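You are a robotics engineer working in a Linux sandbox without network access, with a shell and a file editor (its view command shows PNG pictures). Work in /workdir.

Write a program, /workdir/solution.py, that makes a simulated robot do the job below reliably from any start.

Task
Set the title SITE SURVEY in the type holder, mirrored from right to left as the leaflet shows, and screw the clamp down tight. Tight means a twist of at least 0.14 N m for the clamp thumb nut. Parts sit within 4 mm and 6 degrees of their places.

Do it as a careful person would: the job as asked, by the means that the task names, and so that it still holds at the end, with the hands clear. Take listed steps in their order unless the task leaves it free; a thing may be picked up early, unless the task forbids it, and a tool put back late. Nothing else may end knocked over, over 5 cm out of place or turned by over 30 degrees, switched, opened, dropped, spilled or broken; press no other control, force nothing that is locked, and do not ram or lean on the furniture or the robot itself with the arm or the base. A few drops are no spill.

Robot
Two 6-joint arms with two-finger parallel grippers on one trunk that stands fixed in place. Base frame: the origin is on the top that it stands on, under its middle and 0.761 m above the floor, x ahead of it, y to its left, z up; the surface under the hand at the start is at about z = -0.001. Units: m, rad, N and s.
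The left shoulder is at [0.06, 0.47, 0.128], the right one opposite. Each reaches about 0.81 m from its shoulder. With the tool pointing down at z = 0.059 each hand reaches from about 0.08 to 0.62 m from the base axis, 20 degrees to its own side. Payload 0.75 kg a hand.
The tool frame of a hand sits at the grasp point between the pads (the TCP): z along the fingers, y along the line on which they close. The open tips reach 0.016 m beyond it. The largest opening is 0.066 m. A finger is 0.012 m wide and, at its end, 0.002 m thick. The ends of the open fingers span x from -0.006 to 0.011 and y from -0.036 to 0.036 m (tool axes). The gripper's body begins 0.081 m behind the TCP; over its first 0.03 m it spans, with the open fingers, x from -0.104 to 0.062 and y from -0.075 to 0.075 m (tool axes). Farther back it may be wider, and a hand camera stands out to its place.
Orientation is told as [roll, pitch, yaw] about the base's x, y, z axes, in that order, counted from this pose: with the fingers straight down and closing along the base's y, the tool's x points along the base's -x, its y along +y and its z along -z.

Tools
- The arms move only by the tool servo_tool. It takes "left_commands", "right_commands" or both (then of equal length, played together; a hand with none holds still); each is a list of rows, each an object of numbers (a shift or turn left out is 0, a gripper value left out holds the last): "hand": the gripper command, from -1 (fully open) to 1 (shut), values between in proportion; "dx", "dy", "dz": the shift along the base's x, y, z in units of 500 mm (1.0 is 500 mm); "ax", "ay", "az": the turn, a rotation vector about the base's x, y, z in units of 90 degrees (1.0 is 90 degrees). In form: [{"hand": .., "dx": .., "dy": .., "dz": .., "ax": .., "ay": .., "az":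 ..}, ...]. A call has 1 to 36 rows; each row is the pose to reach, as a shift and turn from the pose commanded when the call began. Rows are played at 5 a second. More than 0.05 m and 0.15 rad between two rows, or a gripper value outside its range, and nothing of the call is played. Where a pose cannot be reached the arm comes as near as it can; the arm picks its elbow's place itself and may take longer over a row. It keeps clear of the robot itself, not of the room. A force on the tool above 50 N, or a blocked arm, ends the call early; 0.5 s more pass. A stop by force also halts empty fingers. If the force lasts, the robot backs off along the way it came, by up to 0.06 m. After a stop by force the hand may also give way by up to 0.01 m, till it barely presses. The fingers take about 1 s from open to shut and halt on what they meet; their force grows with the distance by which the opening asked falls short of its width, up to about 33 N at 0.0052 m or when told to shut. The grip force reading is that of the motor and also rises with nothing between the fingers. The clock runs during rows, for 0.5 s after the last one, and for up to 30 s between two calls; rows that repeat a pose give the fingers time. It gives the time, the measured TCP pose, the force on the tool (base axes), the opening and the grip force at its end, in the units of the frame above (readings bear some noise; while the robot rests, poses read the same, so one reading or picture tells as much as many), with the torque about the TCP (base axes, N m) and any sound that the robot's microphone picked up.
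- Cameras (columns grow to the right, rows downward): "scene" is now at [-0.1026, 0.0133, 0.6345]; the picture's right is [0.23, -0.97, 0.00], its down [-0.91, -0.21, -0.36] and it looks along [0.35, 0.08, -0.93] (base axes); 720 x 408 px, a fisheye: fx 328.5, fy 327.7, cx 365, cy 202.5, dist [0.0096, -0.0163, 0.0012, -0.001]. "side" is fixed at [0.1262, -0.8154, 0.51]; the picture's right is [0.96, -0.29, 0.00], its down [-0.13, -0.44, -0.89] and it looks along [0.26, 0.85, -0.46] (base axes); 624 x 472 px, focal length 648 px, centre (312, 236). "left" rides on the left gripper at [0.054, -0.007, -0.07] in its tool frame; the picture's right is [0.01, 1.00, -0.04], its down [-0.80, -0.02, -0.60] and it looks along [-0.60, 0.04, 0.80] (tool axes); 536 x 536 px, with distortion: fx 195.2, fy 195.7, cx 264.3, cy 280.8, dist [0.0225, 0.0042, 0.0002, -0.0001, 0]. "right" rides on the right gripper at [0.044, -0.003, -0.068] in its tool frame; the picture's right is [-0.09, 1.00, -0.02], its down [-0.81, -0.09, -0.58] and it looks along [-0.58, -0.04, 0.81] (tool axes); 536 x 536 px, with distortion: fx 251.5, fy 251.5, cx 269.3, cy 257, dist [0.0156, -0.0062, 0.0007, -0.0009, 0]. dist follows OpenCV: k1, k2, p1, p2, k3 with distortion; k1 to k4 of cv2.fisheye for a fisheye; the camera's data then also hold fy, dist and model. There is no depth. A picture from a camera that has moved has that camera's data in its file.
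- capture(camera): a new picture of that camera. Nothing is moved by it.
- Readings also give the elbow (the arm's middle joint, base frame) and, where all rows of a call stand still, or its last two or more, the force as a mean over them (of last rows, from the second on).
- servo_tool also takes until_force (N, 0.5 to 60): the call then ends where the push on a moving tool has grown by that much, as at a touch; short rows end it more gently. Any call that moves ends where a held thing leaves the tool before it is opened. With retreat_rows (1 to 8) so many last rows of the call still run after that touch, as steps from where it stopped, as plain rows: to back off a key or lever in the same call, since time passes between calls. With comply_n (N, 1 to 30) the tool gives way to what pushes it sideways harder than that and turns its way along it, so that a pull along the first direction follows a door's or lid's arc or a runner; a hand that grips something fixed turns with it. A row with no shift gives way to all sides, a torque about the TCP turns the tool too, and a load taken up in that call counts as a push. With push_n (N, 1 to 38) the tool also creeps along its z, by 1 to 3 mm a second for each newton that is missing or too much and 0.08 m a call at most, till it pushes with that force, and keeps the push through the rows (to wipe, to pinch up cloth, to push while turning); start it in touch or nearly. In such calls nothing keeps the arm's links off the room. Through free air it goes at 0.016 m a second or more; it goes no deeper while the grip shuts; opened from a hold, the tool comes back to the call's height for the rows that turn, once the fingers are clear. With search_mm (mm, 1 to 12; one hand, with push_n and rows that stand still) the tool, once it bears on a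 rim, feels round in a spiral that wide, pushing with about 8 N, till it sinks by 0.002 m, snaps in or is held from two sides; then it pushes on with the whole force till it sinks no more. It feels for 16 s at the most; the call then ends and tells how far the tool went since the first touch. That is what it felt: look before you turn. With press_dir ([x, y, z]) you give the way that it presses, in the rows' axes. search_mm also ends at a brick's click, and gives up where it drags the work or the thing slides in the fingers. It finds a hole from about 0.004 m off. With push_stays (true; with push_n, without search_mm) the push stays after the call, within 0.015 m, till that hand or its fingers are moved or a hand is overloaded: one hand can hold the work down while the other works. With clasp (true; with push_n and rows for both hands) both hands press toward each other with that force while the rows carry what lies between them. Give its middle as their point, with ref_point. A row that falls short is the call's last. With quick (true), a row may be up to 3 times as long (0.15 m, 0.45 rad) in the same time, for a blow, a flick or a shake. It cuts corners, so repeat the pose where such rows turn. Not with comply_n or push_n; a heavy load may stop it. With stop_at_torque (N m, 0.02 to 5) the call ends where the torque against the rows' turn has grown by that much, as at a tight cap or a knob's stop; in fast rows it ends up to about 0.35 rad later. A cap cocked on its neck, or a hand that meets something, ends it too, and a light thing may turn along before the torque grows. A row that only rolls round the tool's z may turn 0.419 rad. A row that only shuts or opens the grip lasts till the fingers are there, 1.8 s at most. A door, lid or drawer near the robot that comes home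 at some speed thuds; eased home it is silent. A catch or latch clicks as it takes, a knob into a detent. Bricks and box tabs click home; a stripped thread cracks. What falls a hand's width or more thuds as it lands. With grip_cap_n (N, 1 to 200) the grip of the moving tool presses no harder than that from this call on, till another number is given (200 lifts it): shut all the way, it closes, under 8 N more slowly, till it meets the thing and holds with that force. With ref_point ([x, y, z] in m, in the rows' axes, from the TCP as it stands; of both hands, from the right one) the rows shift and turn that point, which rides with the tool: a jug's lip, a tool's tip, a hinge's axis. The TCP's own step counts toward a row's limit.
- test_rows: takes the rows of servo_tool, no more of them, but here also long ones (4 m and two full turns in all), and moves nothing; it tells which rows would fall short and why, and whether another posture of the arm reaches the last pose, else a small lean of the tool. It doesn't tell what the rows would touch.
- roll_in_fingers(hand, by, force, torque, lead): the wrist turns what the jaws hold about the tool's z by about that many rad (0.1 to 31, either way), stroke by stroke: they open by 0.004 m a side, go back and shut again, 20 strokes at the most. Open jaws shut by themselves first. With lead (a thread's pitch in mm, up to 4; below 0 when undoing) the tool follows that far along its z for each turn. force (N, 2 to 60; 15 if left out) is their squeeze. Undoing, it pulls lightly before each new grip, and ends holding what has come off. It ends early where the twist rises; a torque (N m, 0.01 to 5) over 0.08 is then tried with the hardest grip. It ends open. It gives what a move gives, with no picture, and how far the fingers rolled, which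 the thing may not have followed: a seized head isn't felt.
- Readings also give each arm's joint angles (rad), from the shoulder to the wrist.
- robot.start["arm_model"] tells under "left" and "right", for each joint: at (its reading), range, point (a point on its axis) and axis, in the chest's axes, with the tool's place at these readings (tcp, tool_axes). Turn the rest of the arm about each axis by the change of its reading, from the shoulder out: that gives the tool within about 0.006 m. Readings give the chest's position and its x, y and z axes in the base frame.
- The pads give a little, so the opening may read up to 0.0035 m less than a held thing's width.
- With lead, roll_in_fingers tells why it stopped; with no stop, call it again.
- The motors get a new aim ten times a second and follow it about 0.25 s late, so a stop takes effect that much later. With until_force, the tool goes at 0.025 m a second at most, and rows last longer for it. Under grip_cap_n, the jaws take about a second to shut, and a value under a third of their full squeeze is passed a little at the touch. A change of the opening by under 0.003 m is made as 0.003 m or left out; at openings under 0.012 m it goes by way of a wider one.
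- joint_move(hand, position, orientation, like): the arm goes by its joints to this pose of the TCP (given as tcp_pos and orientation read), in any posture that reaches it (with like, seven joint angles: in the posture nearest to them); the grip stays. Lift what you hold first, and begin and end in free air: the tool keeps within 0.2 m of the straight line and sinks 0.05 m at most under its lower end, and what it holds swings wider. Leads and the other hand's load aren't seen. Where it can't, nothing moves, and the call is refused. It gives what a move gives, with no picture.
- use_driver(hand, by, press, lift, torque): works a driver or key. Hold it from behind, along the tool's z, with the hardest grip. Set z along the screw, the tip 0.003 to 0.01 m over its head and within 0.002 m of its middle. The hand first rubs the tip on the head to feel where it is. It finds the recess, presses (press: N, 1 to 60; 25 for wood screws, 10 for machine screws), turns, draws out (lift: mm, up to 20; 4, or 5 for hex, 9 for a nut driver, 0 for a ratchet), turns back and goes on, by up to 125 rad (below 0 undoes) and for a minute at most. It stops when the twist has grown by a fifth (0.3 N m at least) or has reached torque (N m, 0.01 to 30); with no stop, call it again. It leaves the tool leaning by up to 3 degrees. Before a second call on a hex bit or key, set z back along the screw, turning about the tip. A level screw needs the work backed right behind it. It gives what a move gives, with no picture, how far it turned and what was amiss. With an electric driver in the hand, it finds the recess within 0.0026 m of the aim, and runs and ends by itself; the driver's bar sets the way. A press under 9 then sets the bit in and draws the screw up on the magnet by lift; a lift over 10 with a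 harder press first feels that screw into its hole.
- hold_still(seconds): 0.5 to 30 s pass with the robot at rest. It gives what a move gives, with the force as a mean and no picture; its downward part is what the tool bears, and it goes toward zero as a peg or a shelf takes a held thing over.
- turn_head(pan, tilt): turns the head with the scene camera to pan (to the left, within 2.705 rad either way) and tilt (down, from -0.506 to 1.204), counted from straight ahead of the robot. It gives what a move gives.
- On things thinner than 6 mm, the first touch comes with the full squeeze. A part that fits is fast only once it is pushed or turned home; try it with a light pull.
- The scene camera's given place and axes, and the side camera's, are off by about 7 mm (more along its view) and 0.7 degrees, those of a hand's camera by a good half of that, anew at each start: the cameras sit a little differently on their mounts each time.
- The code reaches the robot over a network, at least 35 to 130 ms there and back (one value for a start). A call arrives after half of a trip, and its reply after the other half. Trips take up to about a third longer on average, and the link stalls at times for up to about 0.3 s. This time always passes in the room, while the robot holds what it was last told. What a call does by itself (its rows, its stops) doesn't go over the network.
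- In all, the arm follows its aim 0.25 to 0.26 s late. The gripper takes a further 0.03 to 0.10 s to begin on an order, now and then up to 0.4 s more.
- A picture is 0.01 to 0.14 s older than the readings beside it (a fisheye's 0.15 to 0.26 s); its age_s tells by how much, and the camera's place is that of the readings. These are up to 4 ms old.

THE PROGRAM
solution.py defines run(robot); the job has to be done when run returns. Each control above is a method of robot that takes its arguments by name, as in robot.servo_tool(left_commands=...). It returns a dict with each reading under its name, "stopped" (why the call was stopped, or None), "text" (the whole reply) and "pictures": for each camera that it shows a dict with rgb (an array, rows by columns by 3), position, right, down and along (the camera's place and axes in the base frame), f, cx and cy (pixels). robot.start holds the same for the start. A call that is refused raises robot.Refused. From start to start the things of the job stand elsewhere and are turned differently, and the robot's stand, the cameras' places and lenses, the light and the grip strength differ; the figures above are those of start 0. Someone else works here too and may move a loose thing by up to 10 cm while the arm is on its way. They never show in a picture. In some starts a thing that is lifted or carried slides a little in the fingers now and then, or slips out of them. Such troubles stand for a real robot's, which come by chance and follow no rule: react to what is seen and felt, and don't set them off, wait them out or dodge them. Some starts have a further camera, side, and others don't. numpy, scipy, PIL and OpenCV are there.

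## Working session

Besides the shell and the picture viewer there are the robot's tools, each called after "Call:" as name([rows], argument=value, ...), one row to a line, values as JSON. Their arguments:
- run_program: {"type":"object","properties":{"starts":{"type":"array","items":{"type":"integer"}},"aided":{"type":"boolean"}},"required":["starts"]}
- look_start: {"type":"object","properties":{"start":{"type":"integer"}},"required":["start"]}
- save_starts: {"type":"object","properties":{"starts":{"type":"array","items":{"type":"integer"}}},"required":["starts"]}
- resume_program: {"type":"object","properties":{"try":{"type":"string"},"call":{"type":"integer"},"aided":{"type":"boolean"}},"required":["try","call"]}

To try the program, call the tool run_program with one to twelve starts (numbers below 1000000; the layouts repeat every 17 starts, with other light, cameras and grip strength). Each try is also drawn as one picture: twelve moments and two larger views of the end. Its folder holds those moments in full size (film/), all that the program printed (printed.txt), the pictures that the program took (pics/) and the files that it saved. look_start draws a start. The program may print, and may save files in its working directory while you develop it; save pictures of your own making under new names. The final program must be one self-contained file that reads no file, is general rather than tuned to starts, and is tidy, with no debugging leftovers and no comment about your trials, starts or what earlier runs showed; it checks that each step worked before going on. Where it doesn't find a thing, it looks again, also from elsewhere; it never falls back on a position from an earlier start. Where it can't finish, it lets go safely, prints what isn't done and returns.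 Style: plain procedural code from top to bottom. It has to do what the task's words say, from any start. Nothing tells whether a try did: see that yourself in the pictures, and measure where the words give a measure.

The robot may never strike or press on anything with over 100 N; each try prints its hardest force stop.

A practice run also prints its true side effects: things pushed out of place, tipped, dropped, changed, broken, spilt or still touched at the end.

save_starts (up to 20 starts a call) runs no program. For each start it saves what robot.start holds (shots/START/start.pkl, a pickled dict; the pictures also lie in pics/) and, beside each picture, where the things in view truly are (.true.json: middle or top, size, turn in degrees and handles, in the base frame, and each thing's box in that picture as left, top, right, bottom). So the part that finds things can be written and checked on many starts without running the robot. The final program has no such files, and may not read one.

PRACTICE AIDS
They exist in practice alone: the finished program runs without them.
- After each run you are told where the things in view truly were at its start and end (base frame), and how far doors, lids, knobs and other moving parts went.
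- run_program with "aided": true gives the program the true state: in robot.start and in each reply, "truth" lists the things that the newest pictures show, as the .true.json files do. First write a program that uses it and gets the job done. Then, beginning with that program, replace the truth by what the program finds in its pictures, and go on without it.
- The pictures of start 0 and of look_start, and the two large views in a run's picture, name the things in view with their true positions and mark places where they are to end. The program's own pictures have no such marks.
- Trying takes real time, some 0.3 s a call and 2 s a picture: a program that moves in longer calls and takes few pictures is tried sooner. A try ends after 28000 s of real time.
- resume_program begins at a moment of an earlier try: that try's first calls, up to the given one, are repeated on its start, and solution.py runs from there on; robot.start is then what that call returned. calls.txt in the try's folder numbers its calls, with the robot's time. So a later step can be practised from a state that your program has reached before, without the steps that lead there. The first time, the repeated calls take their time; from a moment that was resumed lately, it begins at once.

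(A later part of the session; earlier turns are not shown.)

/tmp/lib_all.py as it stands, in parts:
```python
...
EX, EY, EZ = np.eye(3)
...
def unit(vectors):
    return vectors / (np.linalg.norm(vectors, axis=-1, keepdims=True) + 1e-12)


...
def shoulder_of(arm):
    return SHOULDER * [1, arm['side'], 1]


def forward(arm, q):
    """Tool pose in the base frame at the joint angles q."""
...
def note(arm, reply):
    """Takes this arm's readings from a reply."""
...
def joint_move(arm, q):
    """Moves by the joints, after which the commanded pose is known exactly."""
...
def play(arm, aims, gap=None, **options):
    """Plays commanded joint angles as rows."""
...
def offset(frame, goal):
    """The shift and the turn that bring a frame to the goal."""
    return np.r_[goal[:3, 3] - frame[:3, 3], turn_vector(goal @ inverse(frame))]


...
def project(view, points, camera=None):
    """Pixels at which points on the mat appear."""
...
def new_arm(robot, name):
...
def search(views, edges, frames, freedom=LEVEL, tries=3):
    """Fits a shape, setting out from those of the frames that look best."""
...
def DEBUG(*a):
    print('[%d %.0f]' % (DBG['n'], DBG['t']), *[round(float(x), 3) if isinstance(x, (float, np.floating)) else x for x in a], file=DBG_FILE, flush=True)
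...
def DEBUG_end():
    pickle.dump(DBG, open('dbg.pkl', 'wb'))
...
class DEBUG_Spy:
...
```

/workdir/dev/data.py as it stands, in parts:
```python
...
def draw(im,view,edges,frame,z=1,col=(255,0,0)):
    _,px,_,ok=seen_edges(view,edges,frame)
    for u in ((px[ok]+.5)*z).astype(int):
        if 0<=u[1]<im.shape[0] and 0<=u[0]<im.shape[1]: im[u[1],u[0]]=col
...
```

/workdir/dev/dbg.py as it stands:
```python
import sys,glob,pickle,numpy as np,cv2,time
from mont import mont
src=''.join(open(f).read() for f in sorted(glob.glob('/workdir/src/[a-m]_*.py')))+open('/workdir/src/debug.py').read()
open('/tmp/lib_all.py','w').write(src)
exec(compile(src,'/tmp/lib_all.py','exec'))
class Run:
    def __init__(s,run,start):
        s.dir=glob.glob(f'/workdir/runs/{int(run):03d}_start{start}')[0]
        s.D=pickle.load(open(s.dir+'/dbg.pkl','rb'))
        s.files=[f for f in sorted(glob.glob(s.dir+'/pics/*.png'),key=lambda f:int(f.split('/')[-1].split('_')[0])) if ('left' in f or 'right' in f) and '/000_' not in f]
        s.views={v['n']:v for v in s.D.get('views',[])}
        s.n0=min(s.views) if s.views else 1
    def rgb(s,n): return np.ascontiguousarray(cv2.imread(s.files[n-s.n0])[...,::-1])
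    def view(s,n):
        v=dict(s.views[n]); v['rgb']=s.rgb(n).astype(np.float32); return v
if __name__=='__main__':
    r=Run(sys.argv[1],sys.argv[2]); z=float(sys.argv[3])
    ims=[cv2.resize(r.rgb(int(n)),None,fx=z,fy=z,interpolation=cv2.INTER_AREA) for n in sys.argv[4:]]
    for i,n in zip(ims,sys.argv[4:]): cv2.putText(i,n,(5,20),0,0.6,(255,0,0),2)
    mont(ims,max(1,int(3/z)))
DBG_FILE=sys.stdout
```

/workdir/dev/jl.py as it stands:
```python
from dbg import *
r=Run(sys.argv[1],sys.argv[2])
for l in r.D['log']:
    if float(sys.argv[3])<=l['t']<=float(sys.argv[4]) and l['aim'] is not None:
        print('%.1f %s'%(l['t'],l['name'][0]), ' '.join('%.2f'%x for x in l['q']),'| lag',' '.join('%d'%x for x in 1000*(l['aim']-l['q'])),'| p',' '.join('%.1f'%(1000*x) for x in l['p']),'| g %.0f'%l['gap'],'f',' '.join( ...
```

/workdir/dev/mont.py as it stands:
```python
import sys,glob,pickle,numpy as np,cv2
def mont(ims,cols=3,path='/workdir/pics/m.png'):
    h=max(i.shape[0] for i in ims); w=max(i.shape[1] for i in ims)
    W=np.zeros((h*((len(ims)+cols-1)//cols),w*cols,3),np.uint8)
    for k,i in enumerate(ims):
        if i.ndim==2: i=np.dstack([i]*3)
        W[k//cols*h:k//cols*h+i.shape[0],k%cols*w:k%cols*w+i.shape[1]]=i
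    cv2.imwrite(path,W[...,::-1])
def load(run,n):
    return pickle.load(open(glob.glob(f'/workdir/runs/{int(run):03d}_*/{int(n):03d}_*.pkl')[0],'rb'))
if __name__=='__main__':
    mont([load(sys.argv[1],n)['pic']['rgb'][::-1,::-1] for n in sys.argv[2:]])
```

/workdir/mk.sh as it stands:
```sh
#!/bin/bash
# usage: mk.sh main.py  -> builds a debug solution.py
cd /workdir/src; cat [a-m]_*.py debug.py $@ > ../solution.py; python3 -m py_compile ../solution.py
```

View /workdir/pics/m.png

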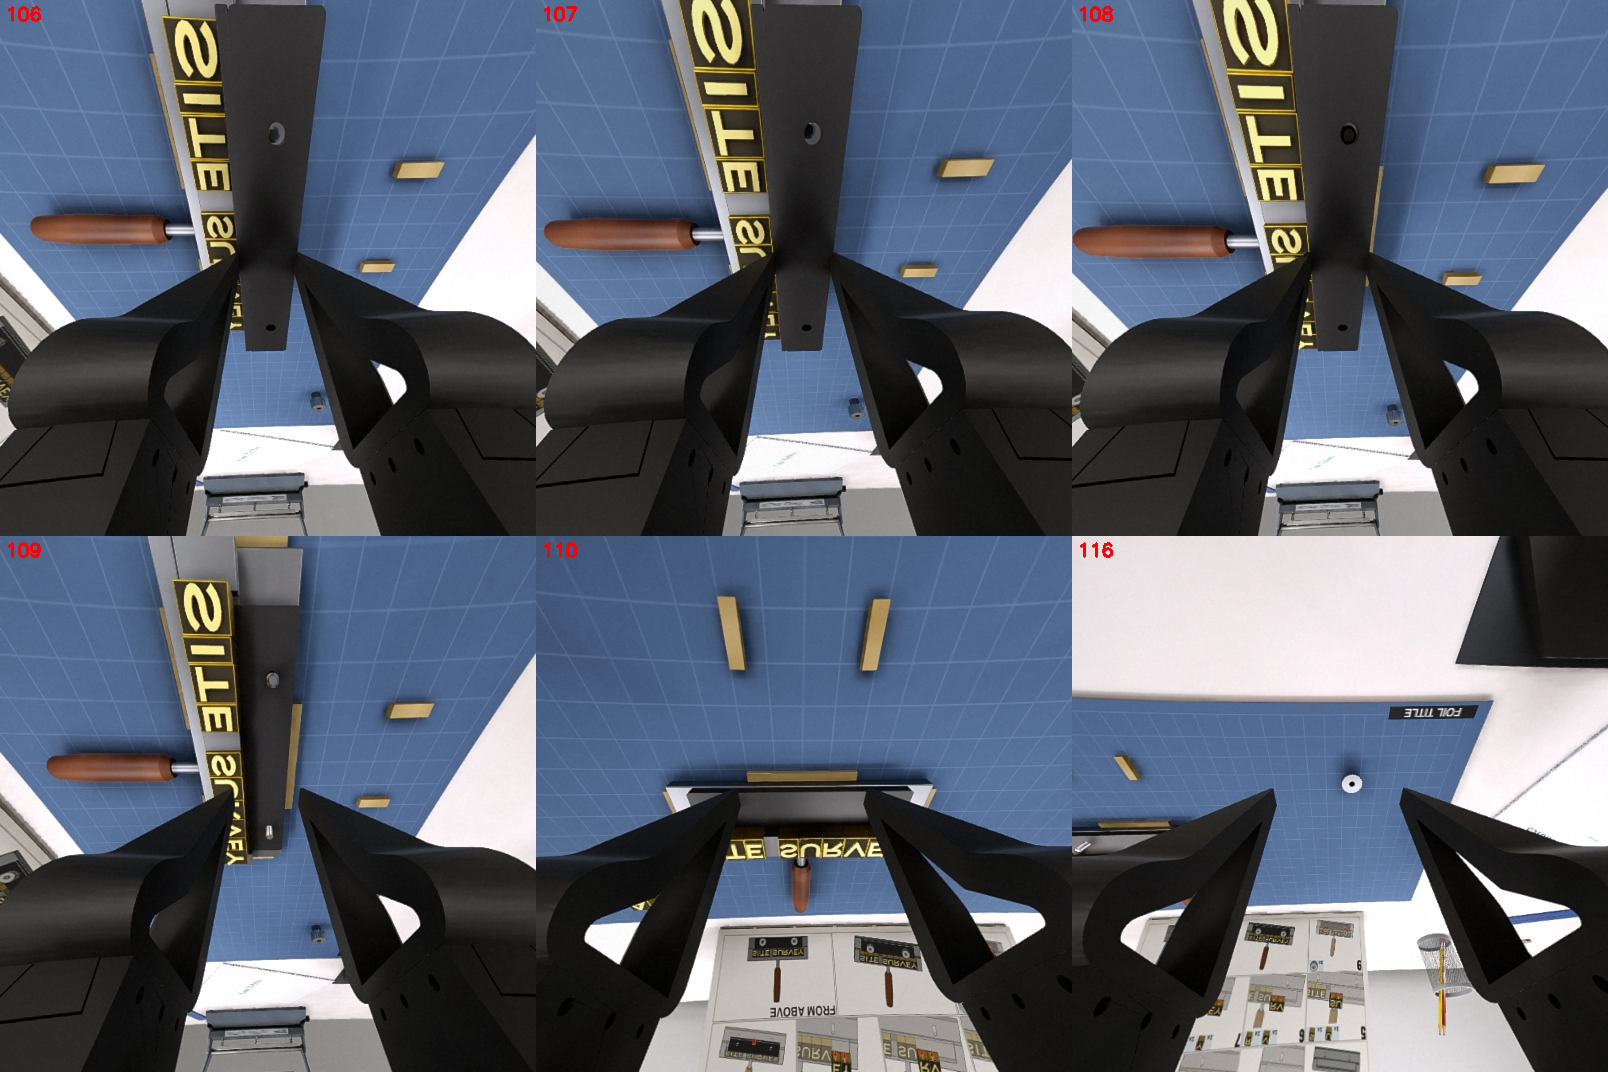

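```bash
cd /workdir/dev; for s in 0 1 2 3 4 13; do ../lg 19 $s ' seat ' | awk '{printf "%s%s:%s ", $1,$2,$7}'; echo; done; python3 jl.py 19 0 189 196
```

```text
[1548]:-1.5 [2281]:-0.1 [29115]:-1.1 [49195]:-3.2 [56228]:0.9 [63263]:-0.4 [70296]:-2.4 [77333]:0.6 [84365]:-0.3 [91388]:0 [98411]:-0.1 [105436]:1.4 
[1562]:-4.6 [2296]:-0.3 [29122]:-0.4 [36154]:-0.3 [43188]:0.2 [50218]:0.7 
[49201]:-0.4 [56232]:-0.6 [62257]:-0.5 [69301]:0.4 [75328]:0.6 [82354]:0.2 [89393]:4.6 [96422]:-0.9 
[25105]:-1 [32136]:0.3 [39167]:-1 [46204]:0.4 [53242]:-1.4 [60269]:0.6 [67305]:1.1 [74337]:-0.1 [81370]:0.3 [88407]:-1.3 [94443]:-4.6 [101476]:-0.8 [108498]:-1.7 
[2587]:-0.7 [32118]:-2.8 [39147]:-3.8 [46171]:-0.7 
[25102]:-1 
190.2 r 0.80 0.76 0.90 -0.03 1.48 0.65 | lag 8 -8 -15 -3 -5 15 | p 446.5 -80.4 78.0 | g 36 f -9 -12 0
191.5 r 0.80 0.79 0.98 -0.03 1.37 0.65 | lag 6 -12 14 -2 -15 8 | p 446.3 -78.5 34.8 | g 36 f 1 0 2
192.4 r 0.80 0.79 0.98 -0.02 1.37 0.65 | lag 0 -22 13 1 -16 0 | p 445.7 -78.5 34.8 | g 36 f 0 1 1
193.2 r 0.80 0.79 0.99 -0.02 1.36 0.65 | lag 0 -23 12 3 -12 3 | p 446.1 -78.1 33.9 | g 36 f 4 5 1
194.0 r 0.80 0.79 0.99 -0.02 1.36 0.65 | lag 0 -24 7 2 -11 4 | p 445.3 -79.1 31.8 | g 36 f 6 5 1
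195.4 r 0.80 0.79 1.00 -0.02 1.36 0.65 | lag 0 -25 0 0 -12 2 | p 443.2 -80.2 29.0 | g 20 f 0 0 0
```

```bash
cd /workdir/dev; cat > jl2.py <<'E'
from dbg import *
r=Run(sys.argv[1],sys.argv[2]); q0=None
for l in r.D['log']:
    if float(sys.argv[3])<=l['t']<=float(sys.argv[4]) and l['aim'] is not None:
        if q0 is None: q0=l['q']; print('q0',q0); continue
        print('%.1f %s'%(l['t'],l['name'][0]), ' | '.join('%4d %4d'%(1000*a,1000*b) for a,b in zip(l['aim']-q0,l['q']-q0)),'| p',' '.join('%.1f'%(1000*x) for x in l['p']),'| g %.0f'%l['gap'])
E
python3 jl2.py 19 0 191 196; python3 jl2.py 19 1 53 63;  python3 jl2.py 19 2 384 394; python3 jl2.py 19 3 434 444; python3 jl2.py 19 4 142 148
```

```text
q0 [ 0.8   0.79  0.98 -0.03  1.37  0.65]
192.4 r    0    0 |  -23    0 |   14    1 |    4    3 |  -16    0 |   -2   -2 | p 445.7 -78.5 34.8 | g 36
193.2 r    0    0 |  -24   -1 |   18    5 |    5    2 |  -19   -7 |    1   -1 | p 446.1 -78.1 33.9 | g 36
194.0 r    0    0 |  -25   -1 |   20   12 |    5    3 |  -21  -10 |    2   -2 | p 445.3 -79.1 31.8 | g 36
195.4 r    0    0 |  -25    0 |   20   19 |    5    5 |  -21   -8 |    2    0 | p 443.2 -80.2 29.0 | g 20
q0 [ 1.12  0.92  0.78  0.    1.5  -2.1 ]
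54.7 l    0    0 |  -21    1 |  -32  -14 |    4    3 |   -2    0 |  -14   -3 | p 302.8 -38.1 28.0 | g 34
55.5 l    0    0 |  -20    0 |  -11  -12 |    0   -1 |    4    8 |  -15   -5 | p 302.5 -35.8 28.2 | g 34
56.4 l    0    1 |  -21    0 |   -8  -10 |    2   -1 |   -3    7 |   -9   -5 | p 302.3 -35.8 28.0 | g 34
57.2 l    1    1 |  -21    0 |   -7  -10 |    2   -1 |   -6    7 |   -8   -5 | p 302.3 -35.8 28.0 | g 34
58.1 l    1    1 |  -21    0 |   -7  -12 |    2   -1 |   -7    8 |   -8   -5 | p 302.4 -35.9 28.0 | g 34
58.9 l    1    0 |  -21    0 |   -7   -4 |    3    4 |   -8   -8 |   -8   -6 | p 302.4 -37.6 26.0 | g 34
59.7 l    0    0 |  -21    0 |  -29  -15 |    2    3 |   -2    0 |   -9   -7 | p 302.7 -38.3 28.7 | g 34
60.6 l    0    0 |  -20    0 |   -8    6 |    0    1 |   -6  -10 |   -3   -7 | p 301.9 -35.4 22.8 | g 34
62.2 l    0    0 |  -20   -5 |   -8   16 |    0    0 |   -6  -18 |   -3   -7 | p 302.2 -35.0 22.8 | g 18
q0 [ 1.28  1.02  0.6  -0.09  1.43 -2.7 ]
386.1 r   -1    0 |  -23    0 |  -51  -27 |   -7   -7 |    9    5 |   17   11 | p 249.7 108.5 26.6 | g 36
387.0 r   -1    0 |  -23    1 |  -29  -21 |   -1   -1 |    1    0 |   11   13 | p 248.2 108.5 23.6 | g 36
387.8 r   -1    0 |  -21    3 |  -54  -32 |   -8   -3 |   11    9 |    3    5 | p 248.8 108.6 26.4 | g 36
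388.5 r   -1    0 |  -20    0 |  -34  -27 |   -8   -6 |    5    7 |   18   10 | p 249.2 108.1 26.5 | g 36
389.3 r   -1    0 |  -23    1 |  -28  -27 |   -3   -7 |    0    7 |   11   13 | p 249.1 108.1 25.9 | g 36
390.1 r   -1    0 |  -22    3 |  -29  -30 |   -4   -6 |    1   10 |    5    4 | p 249.1 108.0 25.8 | g 36
390.9 r   -1    0 |  -20    0 |  -32   -4 |   -3   -1 |    3   -9 |   19   16 | p 248.1 107.1 20.0 | g 36
391.6 r   -2    0 |  -24    2 |  -47  -30 |   -7   -2 |    7    8 |    4    9 | p 248.6 108.4 26.1 | g 36
393.2 r   -2    0 |  -24    2 |  -47  -42 |   -7   -5 |    7   17 |    4    6 | p 249.4 108.7 29.4 | g 19
q0 [ 1.18  0.6   1.12  0.02  1.41 -2.39]
437.3 l   52   47 |  246  253 | -426 -405 |    0   -1 |  153  146 | -318 -312 | p 246.0 -66.8 78.1 | g 36
438.7 l   48   47 |  266  267 | -304 -285 |    0   -1 |   24   14 | -307 -312 | p 245.8 -66.0 34.9 | g 36
439.7 l   45   46 |  246  269 | -291 -283 |    5    0 |    9    9 | -327 -318 | p 245.7 -66.4 33.0 | g 36
440.5 l   45   46 |  248  266 | -309 -293 |    8    1 |   16   17 | -329 -325 | p 245.8 -67.5 37.5 | g 36
441.2 l   45   46 |  267  276 | -308 -298 |    9    3 |   21   22 | -319 -320 | p 245.1 -66.7 33.1 | g 36
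442.9 l   45   46 |  267  278 | -308 -288 |    9    5 |   21   19 | -319 -320 | p 244.2 -65.1 29.2 | g 20
q0 [ 1.21  0.82  0.82 -0.    1.51 -1.11]
145.4 r   -1    1 |   18   35 |   84   76 |    0    0 | -121 -111 |  -19  -17 | p 254.9 53.6 26.1 | g 33
146.9 r   -1    0 |   18   34 |   84   85 |    0    1 | -121 -120 |  -19  -18 | p 254.6 53.3 23.7 | g 18
```

```bash
cd /workdir/dev; cat > t23.py <<'E'
from dbg import *
def jac(arm,q):
    f=forward(arm,q); J=np.array([offset(f,forward(arm,q+s)) for s in 1e-5*np.eye(6)]).T/1e-5; J[:3]/=1000; return J
def rows(r):
    out=[]
    for l in r.D['log']:
        if l['aim'] is None: continue
        arm={'side':1 if l['name']=='left' else -1}
        out.append((l['t'],l['name'],l['q'],l['aim']-l['q'],-jac(arm,l['q']).T@np.r_[l['f'],l['tq']],l))
    return out
if __name__=='__main__':
  for s in (0,1,2,3):
    R=rows(Run(19,s))
    for name in ('left','right'):
      for lo,hi in ((0.4,0.8),(0.8,1.2),(1.2,2.4)):
        A=[x for x in R if x[1]==name and lo<x[2][2]<hi and np.abs(x[3]).max()<.1]
        if len(A)<10: continue
        L=np.array([x[3] for x in A]); T=np.array([x[4] for x in A]); o=[]
        for j in range(6):
            p=np.polyfit(T[:,j],L[:,j],1); o.append('%5.1f %5.1f (%.1f/%.1f)'%(1000*p[0],1000*p[1],1000*np.std(L[:,j]-np.polyval(p,T[:,j])),1000*L[:,j].std()))
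        print(s,name[0],lo,len(A),' |'.join(o))
E
python3 t23.py
```

```text
0 l 0.4 35   5.6  -1.9 (3.6/3.9) | -0.8 -16.8 (9.0/9.3) |  2.4 -16.1 (11.3/13.6) | -1.9   2.1 (2.5/2.5) | -0.2   2.0 (7.6/7.6) | 57.6  -1.6 (3.0/5.3)
0 l 0.8 60   5.0  -0.5 (3.4/4.0) |  1.9 -17.1 (11.1/11.5) |  2.0 -11.7 (6.7/8.6) |  3.3   0.4 (3.0/3.0) |  0.6  -0.0 (5.3/5.5) | 46.1  -0.8 (3.3/5.0)
0 l 1.2 80   7.9  -0.9 (3.8/4.5) |  1.8 -13.0 (9.5/9.7) |  2.6  -7.6 (5.7/7.9) |  3.1  -0.2 (2.8/2.9) |  0.9  -2.2 (4.3/4.4) | 46.8  -1.4 (5.0/6.3)
0 r 0.4 43   5.3   0.6 (3.8/4.5) | -2.4 -17.5 (12.2/13.1) |  1.9 -17.8 (13.8/15.1) |  4.7  -0.0 (2.4/2.5) | -0.0   3.7 (8.6/8.6) | 46.1   0.4 (2.6/4.0)
0 r 0.8 21   6.9   0.3 (3.9/5.4) |  0.6 -22.2 (11.0/11.1) |  3.1  -4.1 (8.3/11.6) | -0.2   0.6 (2.2/2.2) | -0.3  -5.8 (6.1/6.1) | 40.3   1.8 (4.1/4.8)
0 r 1.2 42  12.5   0.4 (4.4/5.4) |  1.3 -15.0 (10.4/10.5) |  3.5  -7.8 (4.5/8.6) | -0.2   1.1 (1.6/1.6) | -0.6  -2.0 (3.3/3.4) | 45.0  -0.5 (4.2/5.2)
1 l 0.4 10  -0.1  -0.1 (2.2/2.2) | -0.5 -17.7 (8.0/8.1) |  4.3  -5.6 (11.3/14.1) | 15.3   1.1 (1.3/2.2) | -0.9  -4.0 (8.5/8.6) | 62.1  -2.9 (4.0/5.2)
1 l 0.8 42  10.5  -0.8 (3.5/5.0) |  3.0 -18.4 (10.9/12.0) |  1.9 -11.9 (6.8/8.4) | -0.2   0.1 (2.1/2.1) |  1.2   0.0 (4.3/4.8) | 62.3  -0.1 (2.8/5.5)
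1 l 1.2 70  12.2  -1.0 (3.8/5.7) |  3.9 -16.4 (10.1/10.9) |  3.1  -6.5 (5.2/8.3) |  0.3   0.3 (2.5/2.5) | -0.0  -2.5 (4.8/4.8) | 57.7  -1.0 (4.0/6.2)
1 r 1.2 15  16.3  -0.7 (2.8/5.8) |-22.4 -19.5 (6.7/10.1) |  3.6  -9.0 (2.3/8.7) |  7.1   1.6 (1.6/2.1) | -0.9  -1.8 (2.8/3.1) | 65.2   1.0 (3.3/6.3)
2 l 1.2 31   7.6  -1.5 (4.7/5.1) |  1.8 -13.6 (10.7/10.9) |  3.9 -11.6 (3.7/9.7) |  1.3   0.5 (2.0/2.0) | -1.2   1.1 (3.1/3.5) | 44.8  -0.2 (3.8/5.3)
2 r 0.4 22   5.1  -0.5 (2.8/3.4) | -1.6 -18.5 (10.8/11.2) |  2.7 -17.8 (12.8/14.7) |  3.1  -0.2 (2.2/2.2) | -0.4   3.4 (8.0/8.1) | 45.9   1.0 (2.7/4.2)
2 r 0.8 68   8.9  -0.8 (4.4/6.7) |  2.5 -17.8 (11.8/12.8) |  3.1 -10.6 (5.9/9.9) |  5.5  -1.4 (3.4/3.6) | -0.1   1.0 (5.5/5.5) | 56.9   0.8 (3.2/5.0)
2 r 1.2 79  11.1  -0.1 (4.4/6.1) |  0.6 -17.9 (10.4/10.4) |  3.2  -9.3 (5.1/8.9) | -1.1   0.2 (2.5/2.5) | -0.6  -0.3 (3.8/3.9) | 60.2  -0.5 (4.0/6.0)
3 l 0.4 51   5.6   0.8 (4.1/4.6) | -3.0 -21.7 (10.5/11.4) |  2.6 -11.3 (8.7/11.3) |  4.7   0.3 (2.4/2.5) | -0.2  -0.8 (7.0/7.0) | 53.1   0.4 (2.3/4.1)
3 l 0.8 71   8.0  -0.7 (3.7/4.9) |  2.3 -15.8 (10.0/10.8) |  2.2 -11.9 (5.8/7.8) |  3.0   1.0 (3.0/3.0) |  0.8   0.5 (5.6/5.8) | 56.5  -0.1 (3.4/5.0)
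3 l 1.2 52  12.6   0.2 (4.2/5.7) |  6.5 -15.2 (10.5/11.2) |  2.3  -8.8 (4.0/6.0) |  0.9   0.2 (2.3/2.4) | -0.1  -0.4 (2.8/2.8) | 54.4   0.5 (3.1/5.0)
3 r 0.4 36   6.1  -1.3 (4.5/5.3) | -2.1 -26.1 (10.0/11.0) |  1.1  -2.7 (9.2/10.0) |  3.6   0.8 (2.5/2.6) |  0.2  -6.0 (5.8/5.8) | 48.3  -0.6 (3.0/5.1)
3 r 0.8 19   8.2  -1.3 (4.0/5.0) | -0.1 -23.4 (11.4/11.4) |  2.8  -3.8 (6.9/9.8) |  7.8   0.8 (2.2/2.4) | -0.3  -4.1 (5.4/5.4) | 73.2  -0.1 (2.3/4.9)
3 r 1.2 33  10.4   0.7 (3.9/4.9) |  4.6 -14.4 (8.8/9.8) |  3.1  -6.4 (5.0/7.6) |  6.4   0.7 (2.6/2.8) | -0.1  -2.0 (4.5/4.5) | 59.5   0.1 (3.3/5.9)
```

```bash
cd /workdir/dev; cat > jl2.py <<'E'
from dbg import *
r=Run(sys.argv[1],sys.argv[2]); q0=None
for l in r.D['log']:
    if float(sys.argv[3])<=l['t']<=float(sys.argv[4]) and l['aim'] is not None:
        arm={'side':1 if l['name']=='left' else -1}
        if q0 is None: q0=l['q']; print('q0',q0); f0=forward(arm,q0); out=unit((f0[:3,3]-shoulder_of(arm))*[1,1,0])
        def c(q): o=offset(f0,forward(arm,q)); return 'r %5.1f z %5.1f p %3d'%(o[:3]@out,o[2],1000*o[3:]@np.cross(EZ,out))
        print('%.1f %s'%(l['t'],l['name'][0]), ' | '.join('%4d %4d %4d'%(1000*(l['aim']-q0)[j],1000*(l['q']-q0)[j],1000*(l['ja']-q0)[j]) for j in (1,2,4)),'| aim',c(l['aim']),'| is',c(l['q']),'| g %.0f'%l['gap'])
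E
python3 jl2.py 19 2 384 394;  python3 jl2.py 19 1 53 63; grep -n "38[4-9]\.\|39[0-3]\." ../runs/019_start2/calls.txt | cut -c1-250
```

```text
q0 [ 1.28  1.02  0.6  -0.09  1.43 -2.7 ]
385.2 r  -11    0    1 |  -14    0    0 |   -6    0   -2 | aim r   5.5 z  11.9 p -31 | is r   0.0 z   0.0 p   0 | g 36
386.1 r  -23    0    2 |  -51  -27  -31 |    9    5    6 | aim r  11.0 z  31.1 p -68 | is r   4.9 z   8.7 p -23 | g 36
387.0 r  -23    1    2 |  -29  -21  -19 |    1    0   -3 | aim r   8.3 z  23.8 p -53 | is r   4.4 z   5.7 p -20 | g 36
387.8 r  -21    3    2 |  -54  -32  -30 |   11    9    6 | aim r  10.8 z  30.7 p -64 | is r   4.7 z   8.5 p -20 | g 36
388.5 r  -20    0    2 |  -34  -27  -30 |    5    7    6 | aim r   8.1 z  23.6 p -51 | is r   4.3 z   8.6 p -20 | g 36
389.3 r  -23    1    2 |  -28  -27  -26 |    0    7    4 | aim r   8.1 z  23.5 p -52 | is r   4.3 z   8.0 p -20 | g 36
390.1 r  -22    3    2 |  -29  -30  -28 |    1   10    6 | aim r   8.1 z  23.2 p -51 | is r   4.2 z   7.9 p -18 | g 36
390.9 r  -20    0    1 |  -32   -4   -7 |    3   -9   -9 | aim r   8.0 z  22.9 p -51 | is r   3.0 z   2.1 p -16 | g 36
391.6 r  -24    2    2 |  -47  -30  -30 |    7    8    6 | aim r  10.6 z  30.2 p -65 | is r   4.4 z   8.2 p -20 | g 36
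393.2 r  -24    2    2 |  -47  -42  -42 |    7   17   17 | aim r  10.6 z  30.2 p -65 | is r   5.0 z  11.5 p -22 | g 19
q0 [ 1.12  0.92  0.78  0.    1.5  -2.1 ]
53.7 l   -7    0    1 |   -2    0    0 |   -4    0   -2 | aim r   2.3 z   5.1 p -14 | is r   0.0 z   0.0 p   0 | g 34
54.7 l  -21    1    3 |  -32  -14  -15 |   -2    0   -2 | aim r   9.9 z  21.5 p -55 | is r   3.5 z   3.5 p -14 | g 34
55.5 l  -20    0    1 |  -11  -12  -13 |    4    8    7 | aim r   3.8 z  14.7 p -27 | is r   1.3 z   3.7 p  -4 | g 34
56.4 l  -21    0    1 |   -8  -10  -13 |   -3    7    7 | aim r   4.9 z  14.6 p -34 | is r   1.2 z   3.5 p  -4 | g 34
57.2 l  -21    0    1 |   -7  -10  -13 |   -6    7    7 | aim r   5.1 z  14.5 p -35 | is r   1.2 z   3.5 p  -4 | g 34
58.1 l  -21    0    3 |   -7  -12  -13 |   -7    8    7 | aim r   5.3 z  14.3 p -36 | is r   1.3 z   3.5 p  -4 | g 34
58.9 l  -21    0    1 |   -7   -4   -6 |   -8   -8   -7 | aim r   5.5 z  14.1 p -37 | is r   2.8 z   1.5 p -13 | g 34
59.7 l  -21    0    3 |  -29  -15  -17 |   -2    0    0 | aim r   9.4 z  20.9 p -54 | is r   3.6 z   4.2 p -14 | g 34
60.6 l  -20    0    1 |   -8    6    5 |   -6  -10  -11 | aim r   5.4 z  14.2 p -36 | is r   0.6 z  -1.7 p  -4 | g 34
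62.2 l  -20   -5   -3 |   -8   16   14 |   -6  -18  -18 | aim r   5.4 z  14.2 p -36 | is r   0.4 z  -1.7 p  -8 | g 18
261:261 384.0 s capture
262:262 385.2 s servo_tool
263:263 385.3 s capture
264:264 386.1 s servo_tool
265:265 387.0 s servo_tool
266:266 387.8 s servo_tool
267:267 388.5 s servo_tool
268:268 389.3 s servo_tool
269:269 390.1 s servo_tool
270:270 390.9 s servo_tool
271:271 391.6 s servo_tool
272:272 393.2 s servo_tool
273:273 393.3 s capture
```

```bash
cd /workdir; cat > src/x_ik.py <<'E'
def run(robot):
    robot = DEBUG_Spy(robot)
    arms = [new_arm(robot, name) for name in ('left', 'right')]
    for arm in arms:
        joint_move(arm, arm['parked'])
    arm = arms[1]
    q0 = np.array([1.1, 0.85, 0.6, 0, 1.6, -2.0])
    def show(tag):
        r = arm['reply']; ja = np.delete(r['right_joint angles'], 2)
        DEBUG(tag, ' | '.join('%4d %4d' % (1000 * a, 1000 * b) for a, b in zip(arm['aim'] - q0, ja - q0)), r['chest position'], r['chest axes'][0])
    joint_move(arm, q0); show('jm  ')
    for i in range(2):
        note(arm, robot.hold_still(seconds=1)); show('hold')
    for i in range(5):
        play(arm, [arm['aim']]); show('same')
    play(arm, [arm['aim']] * 10); show('sam10')
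    for g in (30, 60, 30):
        play(arm, [arm['aim']], gap=g); show('grip')
    for i in range(6):
        play(arm, [arm['aim'] + [0, 0, 0, 0, 0, 0.015 * (-1) ** i]]); show('j6  ')
    for i in range(10):
        play(arm, [arm['aim'] + [0, 0, 0.005, 0, 0, 0]]); show('j3+ ')
    for i in range(3):
        play(arm, [arm['aim']]); show('same')
    for i in range(10):
        play(arm, [arm['aim'] + [0, 0, -0.005, 0, 0, 0]]); show('j3- ')
    for i in range(3):
        play(arm, [arm['aim']]); show('same')
    for i in range(4):
        joint_move(arm, arm['aim'] + [0, 0, 0.005, 0, 0, 0]); show('jm3+')
    for g in (60, 30):
        play(arm, [arm['aim']], gap=g); show('grip')
    DEBUG_end()
E
./mk.sh x_ik.py
```

```text
(no output)
```

Call:
run_program(starts=[2], aided=true)

```text
start 2: the program ran to its end; ended at 51 s after 52 calls; force stops 0; side effects: none; picture: runs/020_start2/film.png
truly, at the start (base frame, m): brass s letter middle [0.253, 0.007, 0.01], turned 5.0 degrees; brass i letter middle [0.416, 0.092, 0.01], turned -137.0 degrees; brass t letter middle [0.51, 0.145, 0.01], turned 89.0 degrees; brass e letter middle [0.4, -0.223, 0.01], turned 21.0 degrees; word spacer middle [0.252, 0.115, 0.008], turned -134.0 degrees; brass s letter middle [0.254, -0.161, 0.01], turned 45.0 degrees; brass u letter middle [0.219, -0.071, 0.007], turned 65.0 degrees; brass r letter middle [0.427, -0.353, 0.01], turned -37.0 degrees; brass v letter middle [0.362, 0.263, 0.01], turned 58.0 degrees; brass e letter middle [0.229, -0.219, 0.01], turned 129.0 degrees; brass y letter middle [0.327, 0.253, 0.01], turned -152.0 degrees; type clamp bar middle [0.289, -0.049, 0.008], turned -91.0 degrees; clamp thumb nut middle [0.333, 0.075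, 0.008], turned 121.0 degrees; clamp thumb nut middle [0.318, -0.378, 0.008], turned 75.0 degrees; type holder middle [0.439, -0.051, 0.013], turned -91.0 degrees; type job board middle [0.393, -0.05, -0.001], turned -91.0 degrees
truly, at the end (base frame, m): brass s letter middle [0.253, 0.007, 0.01], turned 5.0 degrees; brass i letter middle [0.416, 0.092, 0.01], turned -137.0 degrees; brass t letter middle [0.51, 0.145, 0.01], turned 89.0 degrees; brass e letter middle [0.4, -0.223, 0.01], turned 21.0 degrees; word spacer middle [0.252, 0.115, 0.008], turned -134.0 degrees; brass s letter middle [0.254, -0.161, 0.01], turned 45.0 degrees; brass u letter middle [0.219, -0.071, 0.007], turned 65.0 degrees; brass r letter middle [0.427, -0.353, 0.01], turned -37.0 degrees; brass v letter middle [0.362, 0.263, 0.01], turned 58.0 degrees; brass e letter middle [0.229, -0.219, 0.01], turned 129.0 degrees; brass y letter middle [0.327, 0.253, 0.01], turned -152.0 degrees; type clamp bar middle [0.289, -0.049, 0.008], turned -91.0 degrees; clamp thumb nut middle [0.333, 0.075, 0.008], turned 121.0 degrees; clamp thumb nut middle [0.318, -0.378, 0.008], turned 75.0 degrees; type job board middle [0.393, -0.05, -0.001], turned -91.0 degrees; type holder middle [0.439, -0.051, 0.013], turned -91.0 degrees
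```

```bash
cd /workdir; cat runs/020_start2/log.txt | cut -c1-150
```

```text
[0 6] jm      0    0 |    0   10 |    0   16 |    0    0 |    0    0 |    0    2 [0.0001, 0.0, 0.128] [1.0, 0.0, 0.0]
[0 8] hold    0    0 |    0   14 |    0   13 |    0    0 |    0    0 |    0    2 [0.0001, 0.0, 0.128] [1.0, 0.0, 0.0]
[0 9] hold    0    0 |    0   14 |    0   13 |    0    0 |    0    0 |    0    2 [0.0001, 0.0, 0.128] [1.0, 0.0, 0.0]
[0 10] same    0    0 |    0   14 |    0   13 |    0    0 |    0    0 |    0    2 [0.0001, 0.0, 0.128] [1.0, 0.0, 0.0]
[0 11] same    0    0 |    0   14 |    0   13 |    0    0 |    0    0 |    0    2 [0.0001, 0.0, 0.128] [1.0, 0.0, 0.0]
[0 12] same    0    0 |    0   14 |    0   13 |    0    0 |    0    0 |    0    2 [0.0001, 0.0, 0.128] [1.0, 0.0, 0.0]
[0 12] same    0    0 |    0   14 |    0   13 |    0    0 |    0    0 |    0    2 [0.0001, 0.0, 0.128] [1.0, 0.0, 0.0]
[0 13] same    0    0 |    0   14 |    0   13 |    0    0 |    0    0 |    0    2 [0.0001, 0.0, 0.128] [1.0, 0.0, 0.0]
[0 16] sam10    0    0 |    0   14 |    0   13 |    0    0 |    0    0 |    0    2 [0.0001, 0.0, 0.128] [1.0, 0.0, 0.0]
[0 17] grip    0    0 |    0   12 |    0   20 |    0    0 |    0  -12 |    0    2 [0.0001, 0.0, 0.128] [1.0, 0.0, 0.0]
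[0 19] grip    0    0 |    0   12 |    0   20 |    0    0 |    0  -15 |    0    0 [0.0001, 0.0, 0.128] [1.0, 0.0, 0.0]
[0 20] grip    0    0 |    0   14 |    0   18 |    0   -3 |    0  -10 |    0    0 [0.0001, 0.0, 0.128] [1.0, 0.0, 0.0]
[0 21] j6      0    0 |    0   14 |    0   14 |    0    0 |    0   -3 |   14    6 [0.0001, 0.0, 0.128] [1.0, 0.0, 0.0]
[0 21] j6      0    0 |    0   17 |    0   11 |    0    0 |    0   -7 |    0    4 [0.0001, 0.0, 0.128] [1.0, 0.0, 0.0]
[0 22] j6      0    0 |    0   17 |    0    6 |    0    0 |    0    6 |   14   10 [0.0001, 0.0, 0.128] [1.0, 0.0, 0.0]
[0 23] j6      0    0 |    0   17 |    0    7 |    0    0 |    0   -3 |    0    6 [0.0001, 0.0, 0.128] [1.0, 0.0, 0.0]
[0 24] j6      0    0 |    0   17 |    0    6 |    0    0 |    0    6 |   14   12 [0.0001, 0.0, 0.128] [1.0, 0.0, 0.0]
[0 25] j6      0    0 |    0   17 |    0    7 |    0    0 |    0   -3 |    0    8 [0.0001, 0.0, 0.128] [1.0, 0.0, 0.0]
[0 25] j3+     0    0 |    0   17 |    5   14 |    0    0 |    0   -7 |    0    2 [0.0001, 0.0, 0.128] [1.0, 0.0, 0.0]
[0 26] j3+     0    0 |    0   19 |   10   13 |    0    0 |    0    8 |    0    2 [0.0001, 0.0, 0.128] [1.0, 0.0, 0.0]
[0 27] j3+     0    0 |    0   19 |   15   13 |    0    0 |    0    0 |    0    2 [0.0001, 0.0, 0.128] [1.0, 0.0, 0.0]
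[0 28] j3+     0    0 |    0   19 |   20   13 |    0   -2 |    0    2 |    0    2 [0.0001, 0.0, 0.128] [1.0, 0.0, 0.0]
[0 29] j3+     0    0 |    0   19 |   25   35 |    0   -2 |    0   -1 |    0    2 [0.0001, 0.0, 0.128] [1.0, 0.0, 0.0]
[0 30] j3+     0    0 |    0   17 |   30   46 |    0   -2 |    0  -10 |    0    2 [0.0001, 0.0, 0.128] [1.0, 0.0, 0.0]
[0 30] j3+     0    0 |    0   17 |   35   42 |    0   -2 |    0   -3 |    0    2 [0.0001, 0.0, 0.128] [1.0, 0.0, 0.0]
[0 31] j3+     0    0 |    0   17 |   40   46 |    0   -2 |    0   -5 |    0    2 [0.0001, 0.0, 0.128] [1.0, 0.0, 0.0]
[0 32] j3+     0    0 |    0   19 |   45   48 |    0   -3 |    0    2 |    0    2 [0.0001, 0.0, 0.128] [1.0, 0.0, 0.0]
[0 32] j3+     0    0 |    0   17 |   50   49 |    0   -3 |    0    0 |    0    2 [0.0001, 0.0, 0.128] [1.0, 0.0, 0.0]
[0 33] same    0    0 |    0   17 |   50   49 |    0   -3 |    0    0 |    0    2 [0.0001, 0.0, 0.128] [1.0, 0.0, 0.0]
[0 34] same    0    0 |    0   17 |   50   49 |    0   -3 |    0    0 |    0    2 [0.0001, 0.0, 0.128] [1.0, 0.0, 0.0]
[0 35] same    0    0 |    0   17 |   50   49 |    0   -3 |    0    0 |    0    2 [0.0001, 0.0, 0.128] [1.0, 0.0, 0.0]
[0 36] j3-     0    0 |    0   21 |   45   48 |    0   -3 |    0    6 |    0    2 [0.0001, 0.0, 0.128] [1.0, 0.0, 0.0]
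[0 37] j3-     0    0 |    0   21 |   40   48 |    0   -3 |    0    6 |    0    2 [0.0001, 0.0, 0.128] [1.0, 0.0, 0.0]
[0 38] j3-     0    0 |    0   21 |   35   46 |    0    0 |    0    0 |    0    2 [0.0001, 0.0, 0.128] [1.0, 0.0, 0.0]
[0 38] j3-     0    0 |    0   21 |   30   32 |    0    0 |    0   10 |    0    2 [0.0001, 0.0, 0.128] [1.0, 0.0, 0.0]
[0 39] j3-     0    0 |    0   23 |   25   23 |    0    2 |    0    4 |    0    2 [0.0001, 0.0, 0.128] [1.0, 0.0, 0.0]
[0 40] j3-     0    0 |    0   23 |   20   20 |    0    2 |    0    6 |    0    2 [0.0001, 0.0, 0.128] [1.0, 0.0, 0.0]
[0 41] j3-     0    0 |    0   24 |   15   11 |    0    2 |    0   10 |    0    2 [0.0001, 0.0, 0.128] [1.0, 0.0, 0.0]
[0 42] j3-     0    0 |    0   24 |   10    9 |    0    2 |    0    8 |    0    2 [0.0001, 0.0, 0.128] [1.0, 0.0, 0.0]
[0 42] j3-     0    0 |    0   24 |    5    9 |    0   -3 |    0    6 |    0    2 [0.0001, 0.0, 0.128] [1.0, 0.0, 0.0]
[0 43] j3-     0    0 |    0   24 |    0    7 |    0   -2 |    0    6 |    0    2 [0.0001, 0.0, 0.128] [1.0, 0.0, 0.0]
[0 44] same    0    0 |    0   24 |    0    7 |    0   -2 |    0    6 |    0    2 [0.0001, 0.0, 0.128] [1.0, 0.0, 0.0]
[0 45] same    0    0 |    0   24 |    0    7 |    0   -2 |    0    6 |    0    2 [0.0001, 0.0, 0.128] [1.0, 0.0, 0.0]
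[0 45] same    0    0 |    0   24 |    0    7 |    0   -2 |    0    6 |    0    2 [0.0001, 0.0, 0.128] [1.0, 0.0, 0.0]
[0 46] jm3+    0    0 |    0   24 |    5    9 |    0   -2 |    0   -3 |    0    2 [0.0001, 0.0, 0.128] [1.0, 0.0, 0.0]
[0 47] jm3+    0    0 |    0   24 |   10   16 |    0   -2 |    0    2 |    0    2 [0.0001, 0.0, 0.128] [1.0, 0.0, 0.0]
[0 48] jm3+    0    0 |    0   24 |   15   23 |    0   -2 |    0   -7 |    0    2 [0.0001, 0.0, 0.128] [1.0, 0.0, 0.0]
[0 48] jm3+    0    0 |    0   24 |   20   27 |    0   -2 |    0    4 |    0    2 [0.0001, 0.0, 0.128] [1.0, 0.0, 0.0]
[0 50] grip    0    0 |    0   24 |   20   27 |    0   -2 |    0    6 |    0    2 [0.0001, 0.0, 0.128] [1.0, 0.0, 0.0]
[0 51] grip    0    0 |    0   24 |   20   27 |    0    2 |    0    4 |    0    2 [0.0001, 0.0, 0.128] [1.0, 0.0, 0.0]
```

```bash
cd /workdir/dev; for s in 0 1 2 3; do ../lg 19 $s "SET ' '"; done; cat > t24.py <<'E'
from data import *
ims=[]
for s,ns in ((0,(59,60)),(1,(46,47,53,54)),(2,(79,80,86,87)),(3,(57,58))):
    r=Run(19,s)
    for n in ns:
        v=r.view(n); u=project(v,np.array([10,-24,22.])).astype(int)
        im=cv2.getRectSubPix(v['rgb'].astype(np.uint8),(130,130),(int(u[0]),int(u[1])))
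        im=cv2.resize(im,None,fx=3,fy=3,interpolation=cv2.INTER_CUBIC); cv2.putText(im,'%d/%d'%(s,n),(5,20),0,0.6,(255,0,0),2); ims.append(im)
mont(ims,4)
E
python3 t24.py
```

```text
[60 248] SET ' ' 0.719 [-1.4 0.5 0.2 -0.2 1.9 0.2] y -22.742 TRUE word spacer [0.7 0.5 0.3] yaw 0 tilt 0
[54 239] SET ' ' 0.608 [-0.9 0.1 1.7 0.1 0.3 -0.7] y -23.31 TRUE word spacer [0.4 -0.2 -1.] yaw 0 tilt 0
[93 414] SET ' ' 0.661 [-0.3 3 1.1 0.2 -1.2 2.1] y -20.651 TRUE word spacer [-0.7 -0.8 -1.1] yaw 181 tilt 0
[100 439] SET ' ' 0.46 [-0.7 0.3 2.3 -0.5 0.5 0.3] y -23.33 TRUE word spacer [-6.7 6 0.9] yaw 185 tilt 75
[64 292] SET ' ' 0.64 [0.6 -0.2 -0.2 -0.7 -1.1 0.3] y -23.519 TRUE word spacer [-0.9 0.5 0.9] yaw 180 tilt 0
```

View /workdir/pics/m.png

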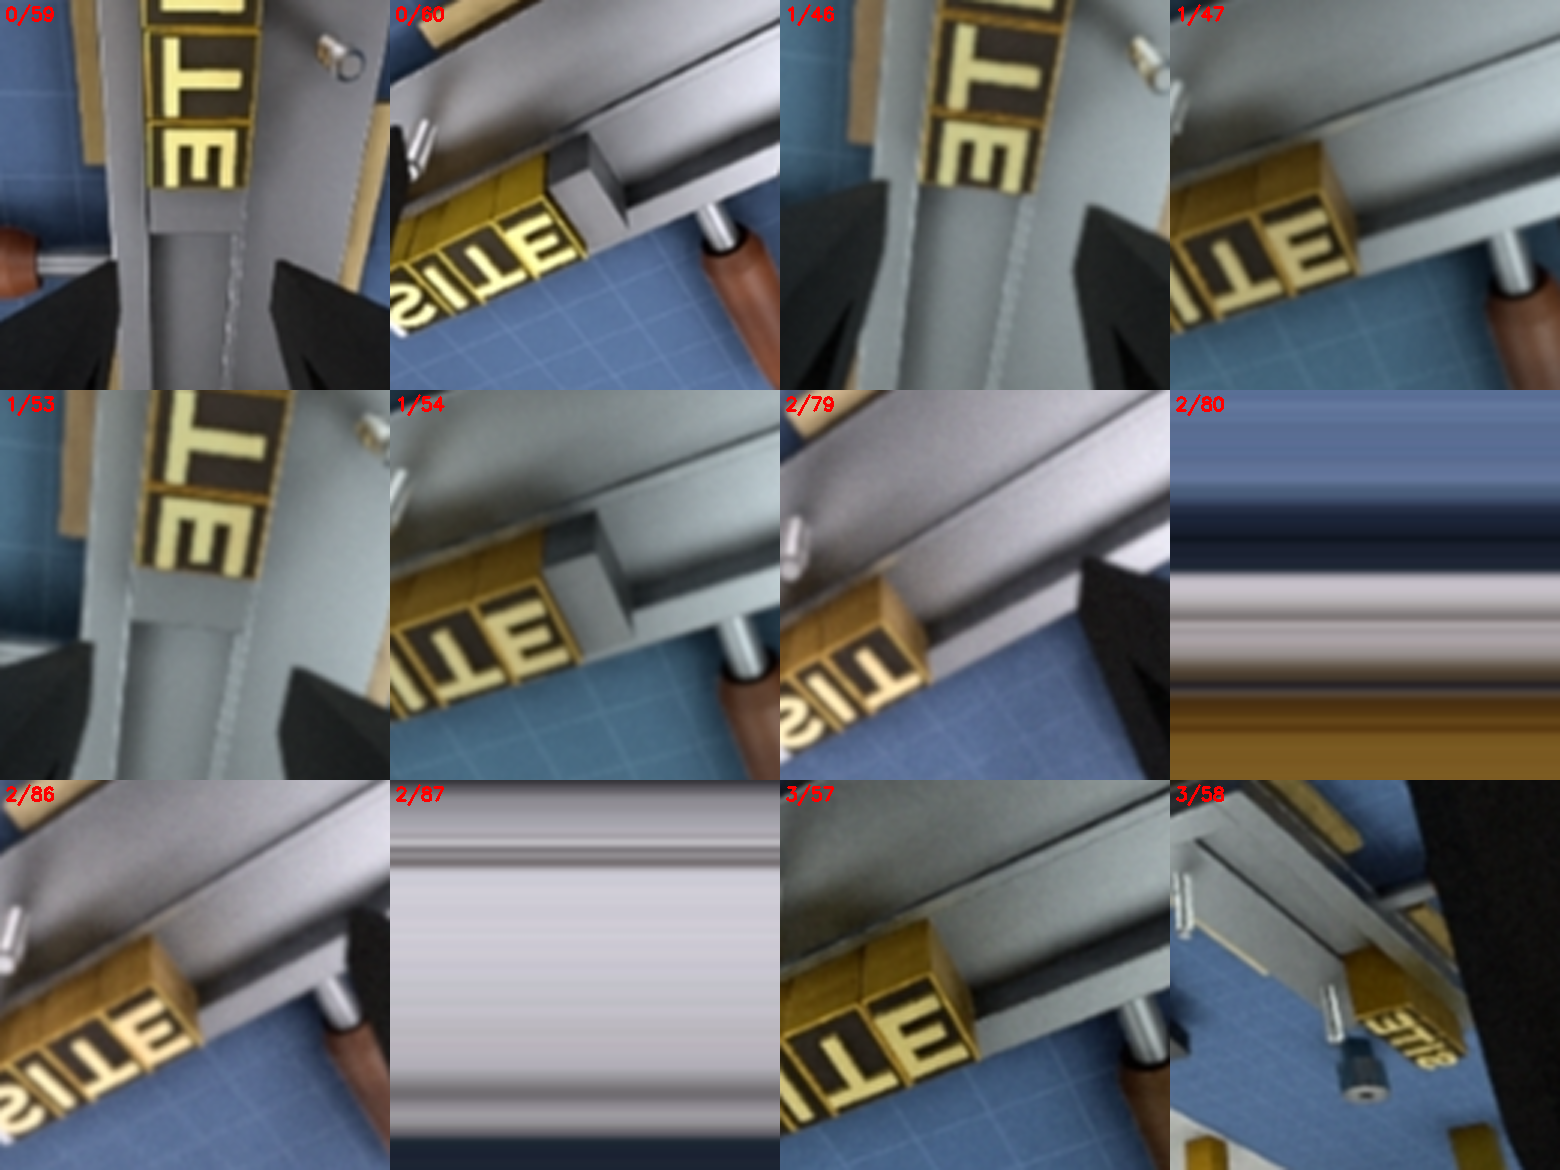

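```bash
cd /workdir/dev; for s in 2 3 13; do W=120 ../lg 19 $s "inspect" | head -2; done; cat > t25.py <<'E'
from data import *
import re
def first_place(s):
    l=[l for l in open('/workdir/runs/019_start%d/log.txt'%s) if 'inspect' in l][0]
    return np.array([float(x) for x in re.search(r'inspect \[(.*?)\]',l).group(1).split()])
def crop(v,place,half=55,z=2.8,E=None,F=None):
    u=project(v,place).astype(int)
    im=cv2.resize(v['rgb'].astype(np.uint8),None,fx=z,fy=z,interpolation=cv2.INTER_CUBIC)
    if E is not None: draw(im,v,E,F,z)
    return cv2.getRectSubPix(im,(int(2*half*z),)*2,(int(u[0]*z),int(u[1]*z)))
if __name__=='__main__':
  ims=[]
  for s in (2,3,13):
    r=Run(19,s)
    for n in range(13,18): ims.append(crop(r.view(n),first_place(s)))
  mont(ims,5)
E
python3 t25.py
```

```text
[17 57] inspect [-176 -28 6.] None
[22 84] inspect [-230 -332 6.] None
[17 62] inspect [-194 98 6.] None
[22 84] inspect [-116 40 12.] None
[17 61] inspect [-184 214 6.] None
[22 83] inspect [-38 -30 12.] None
```

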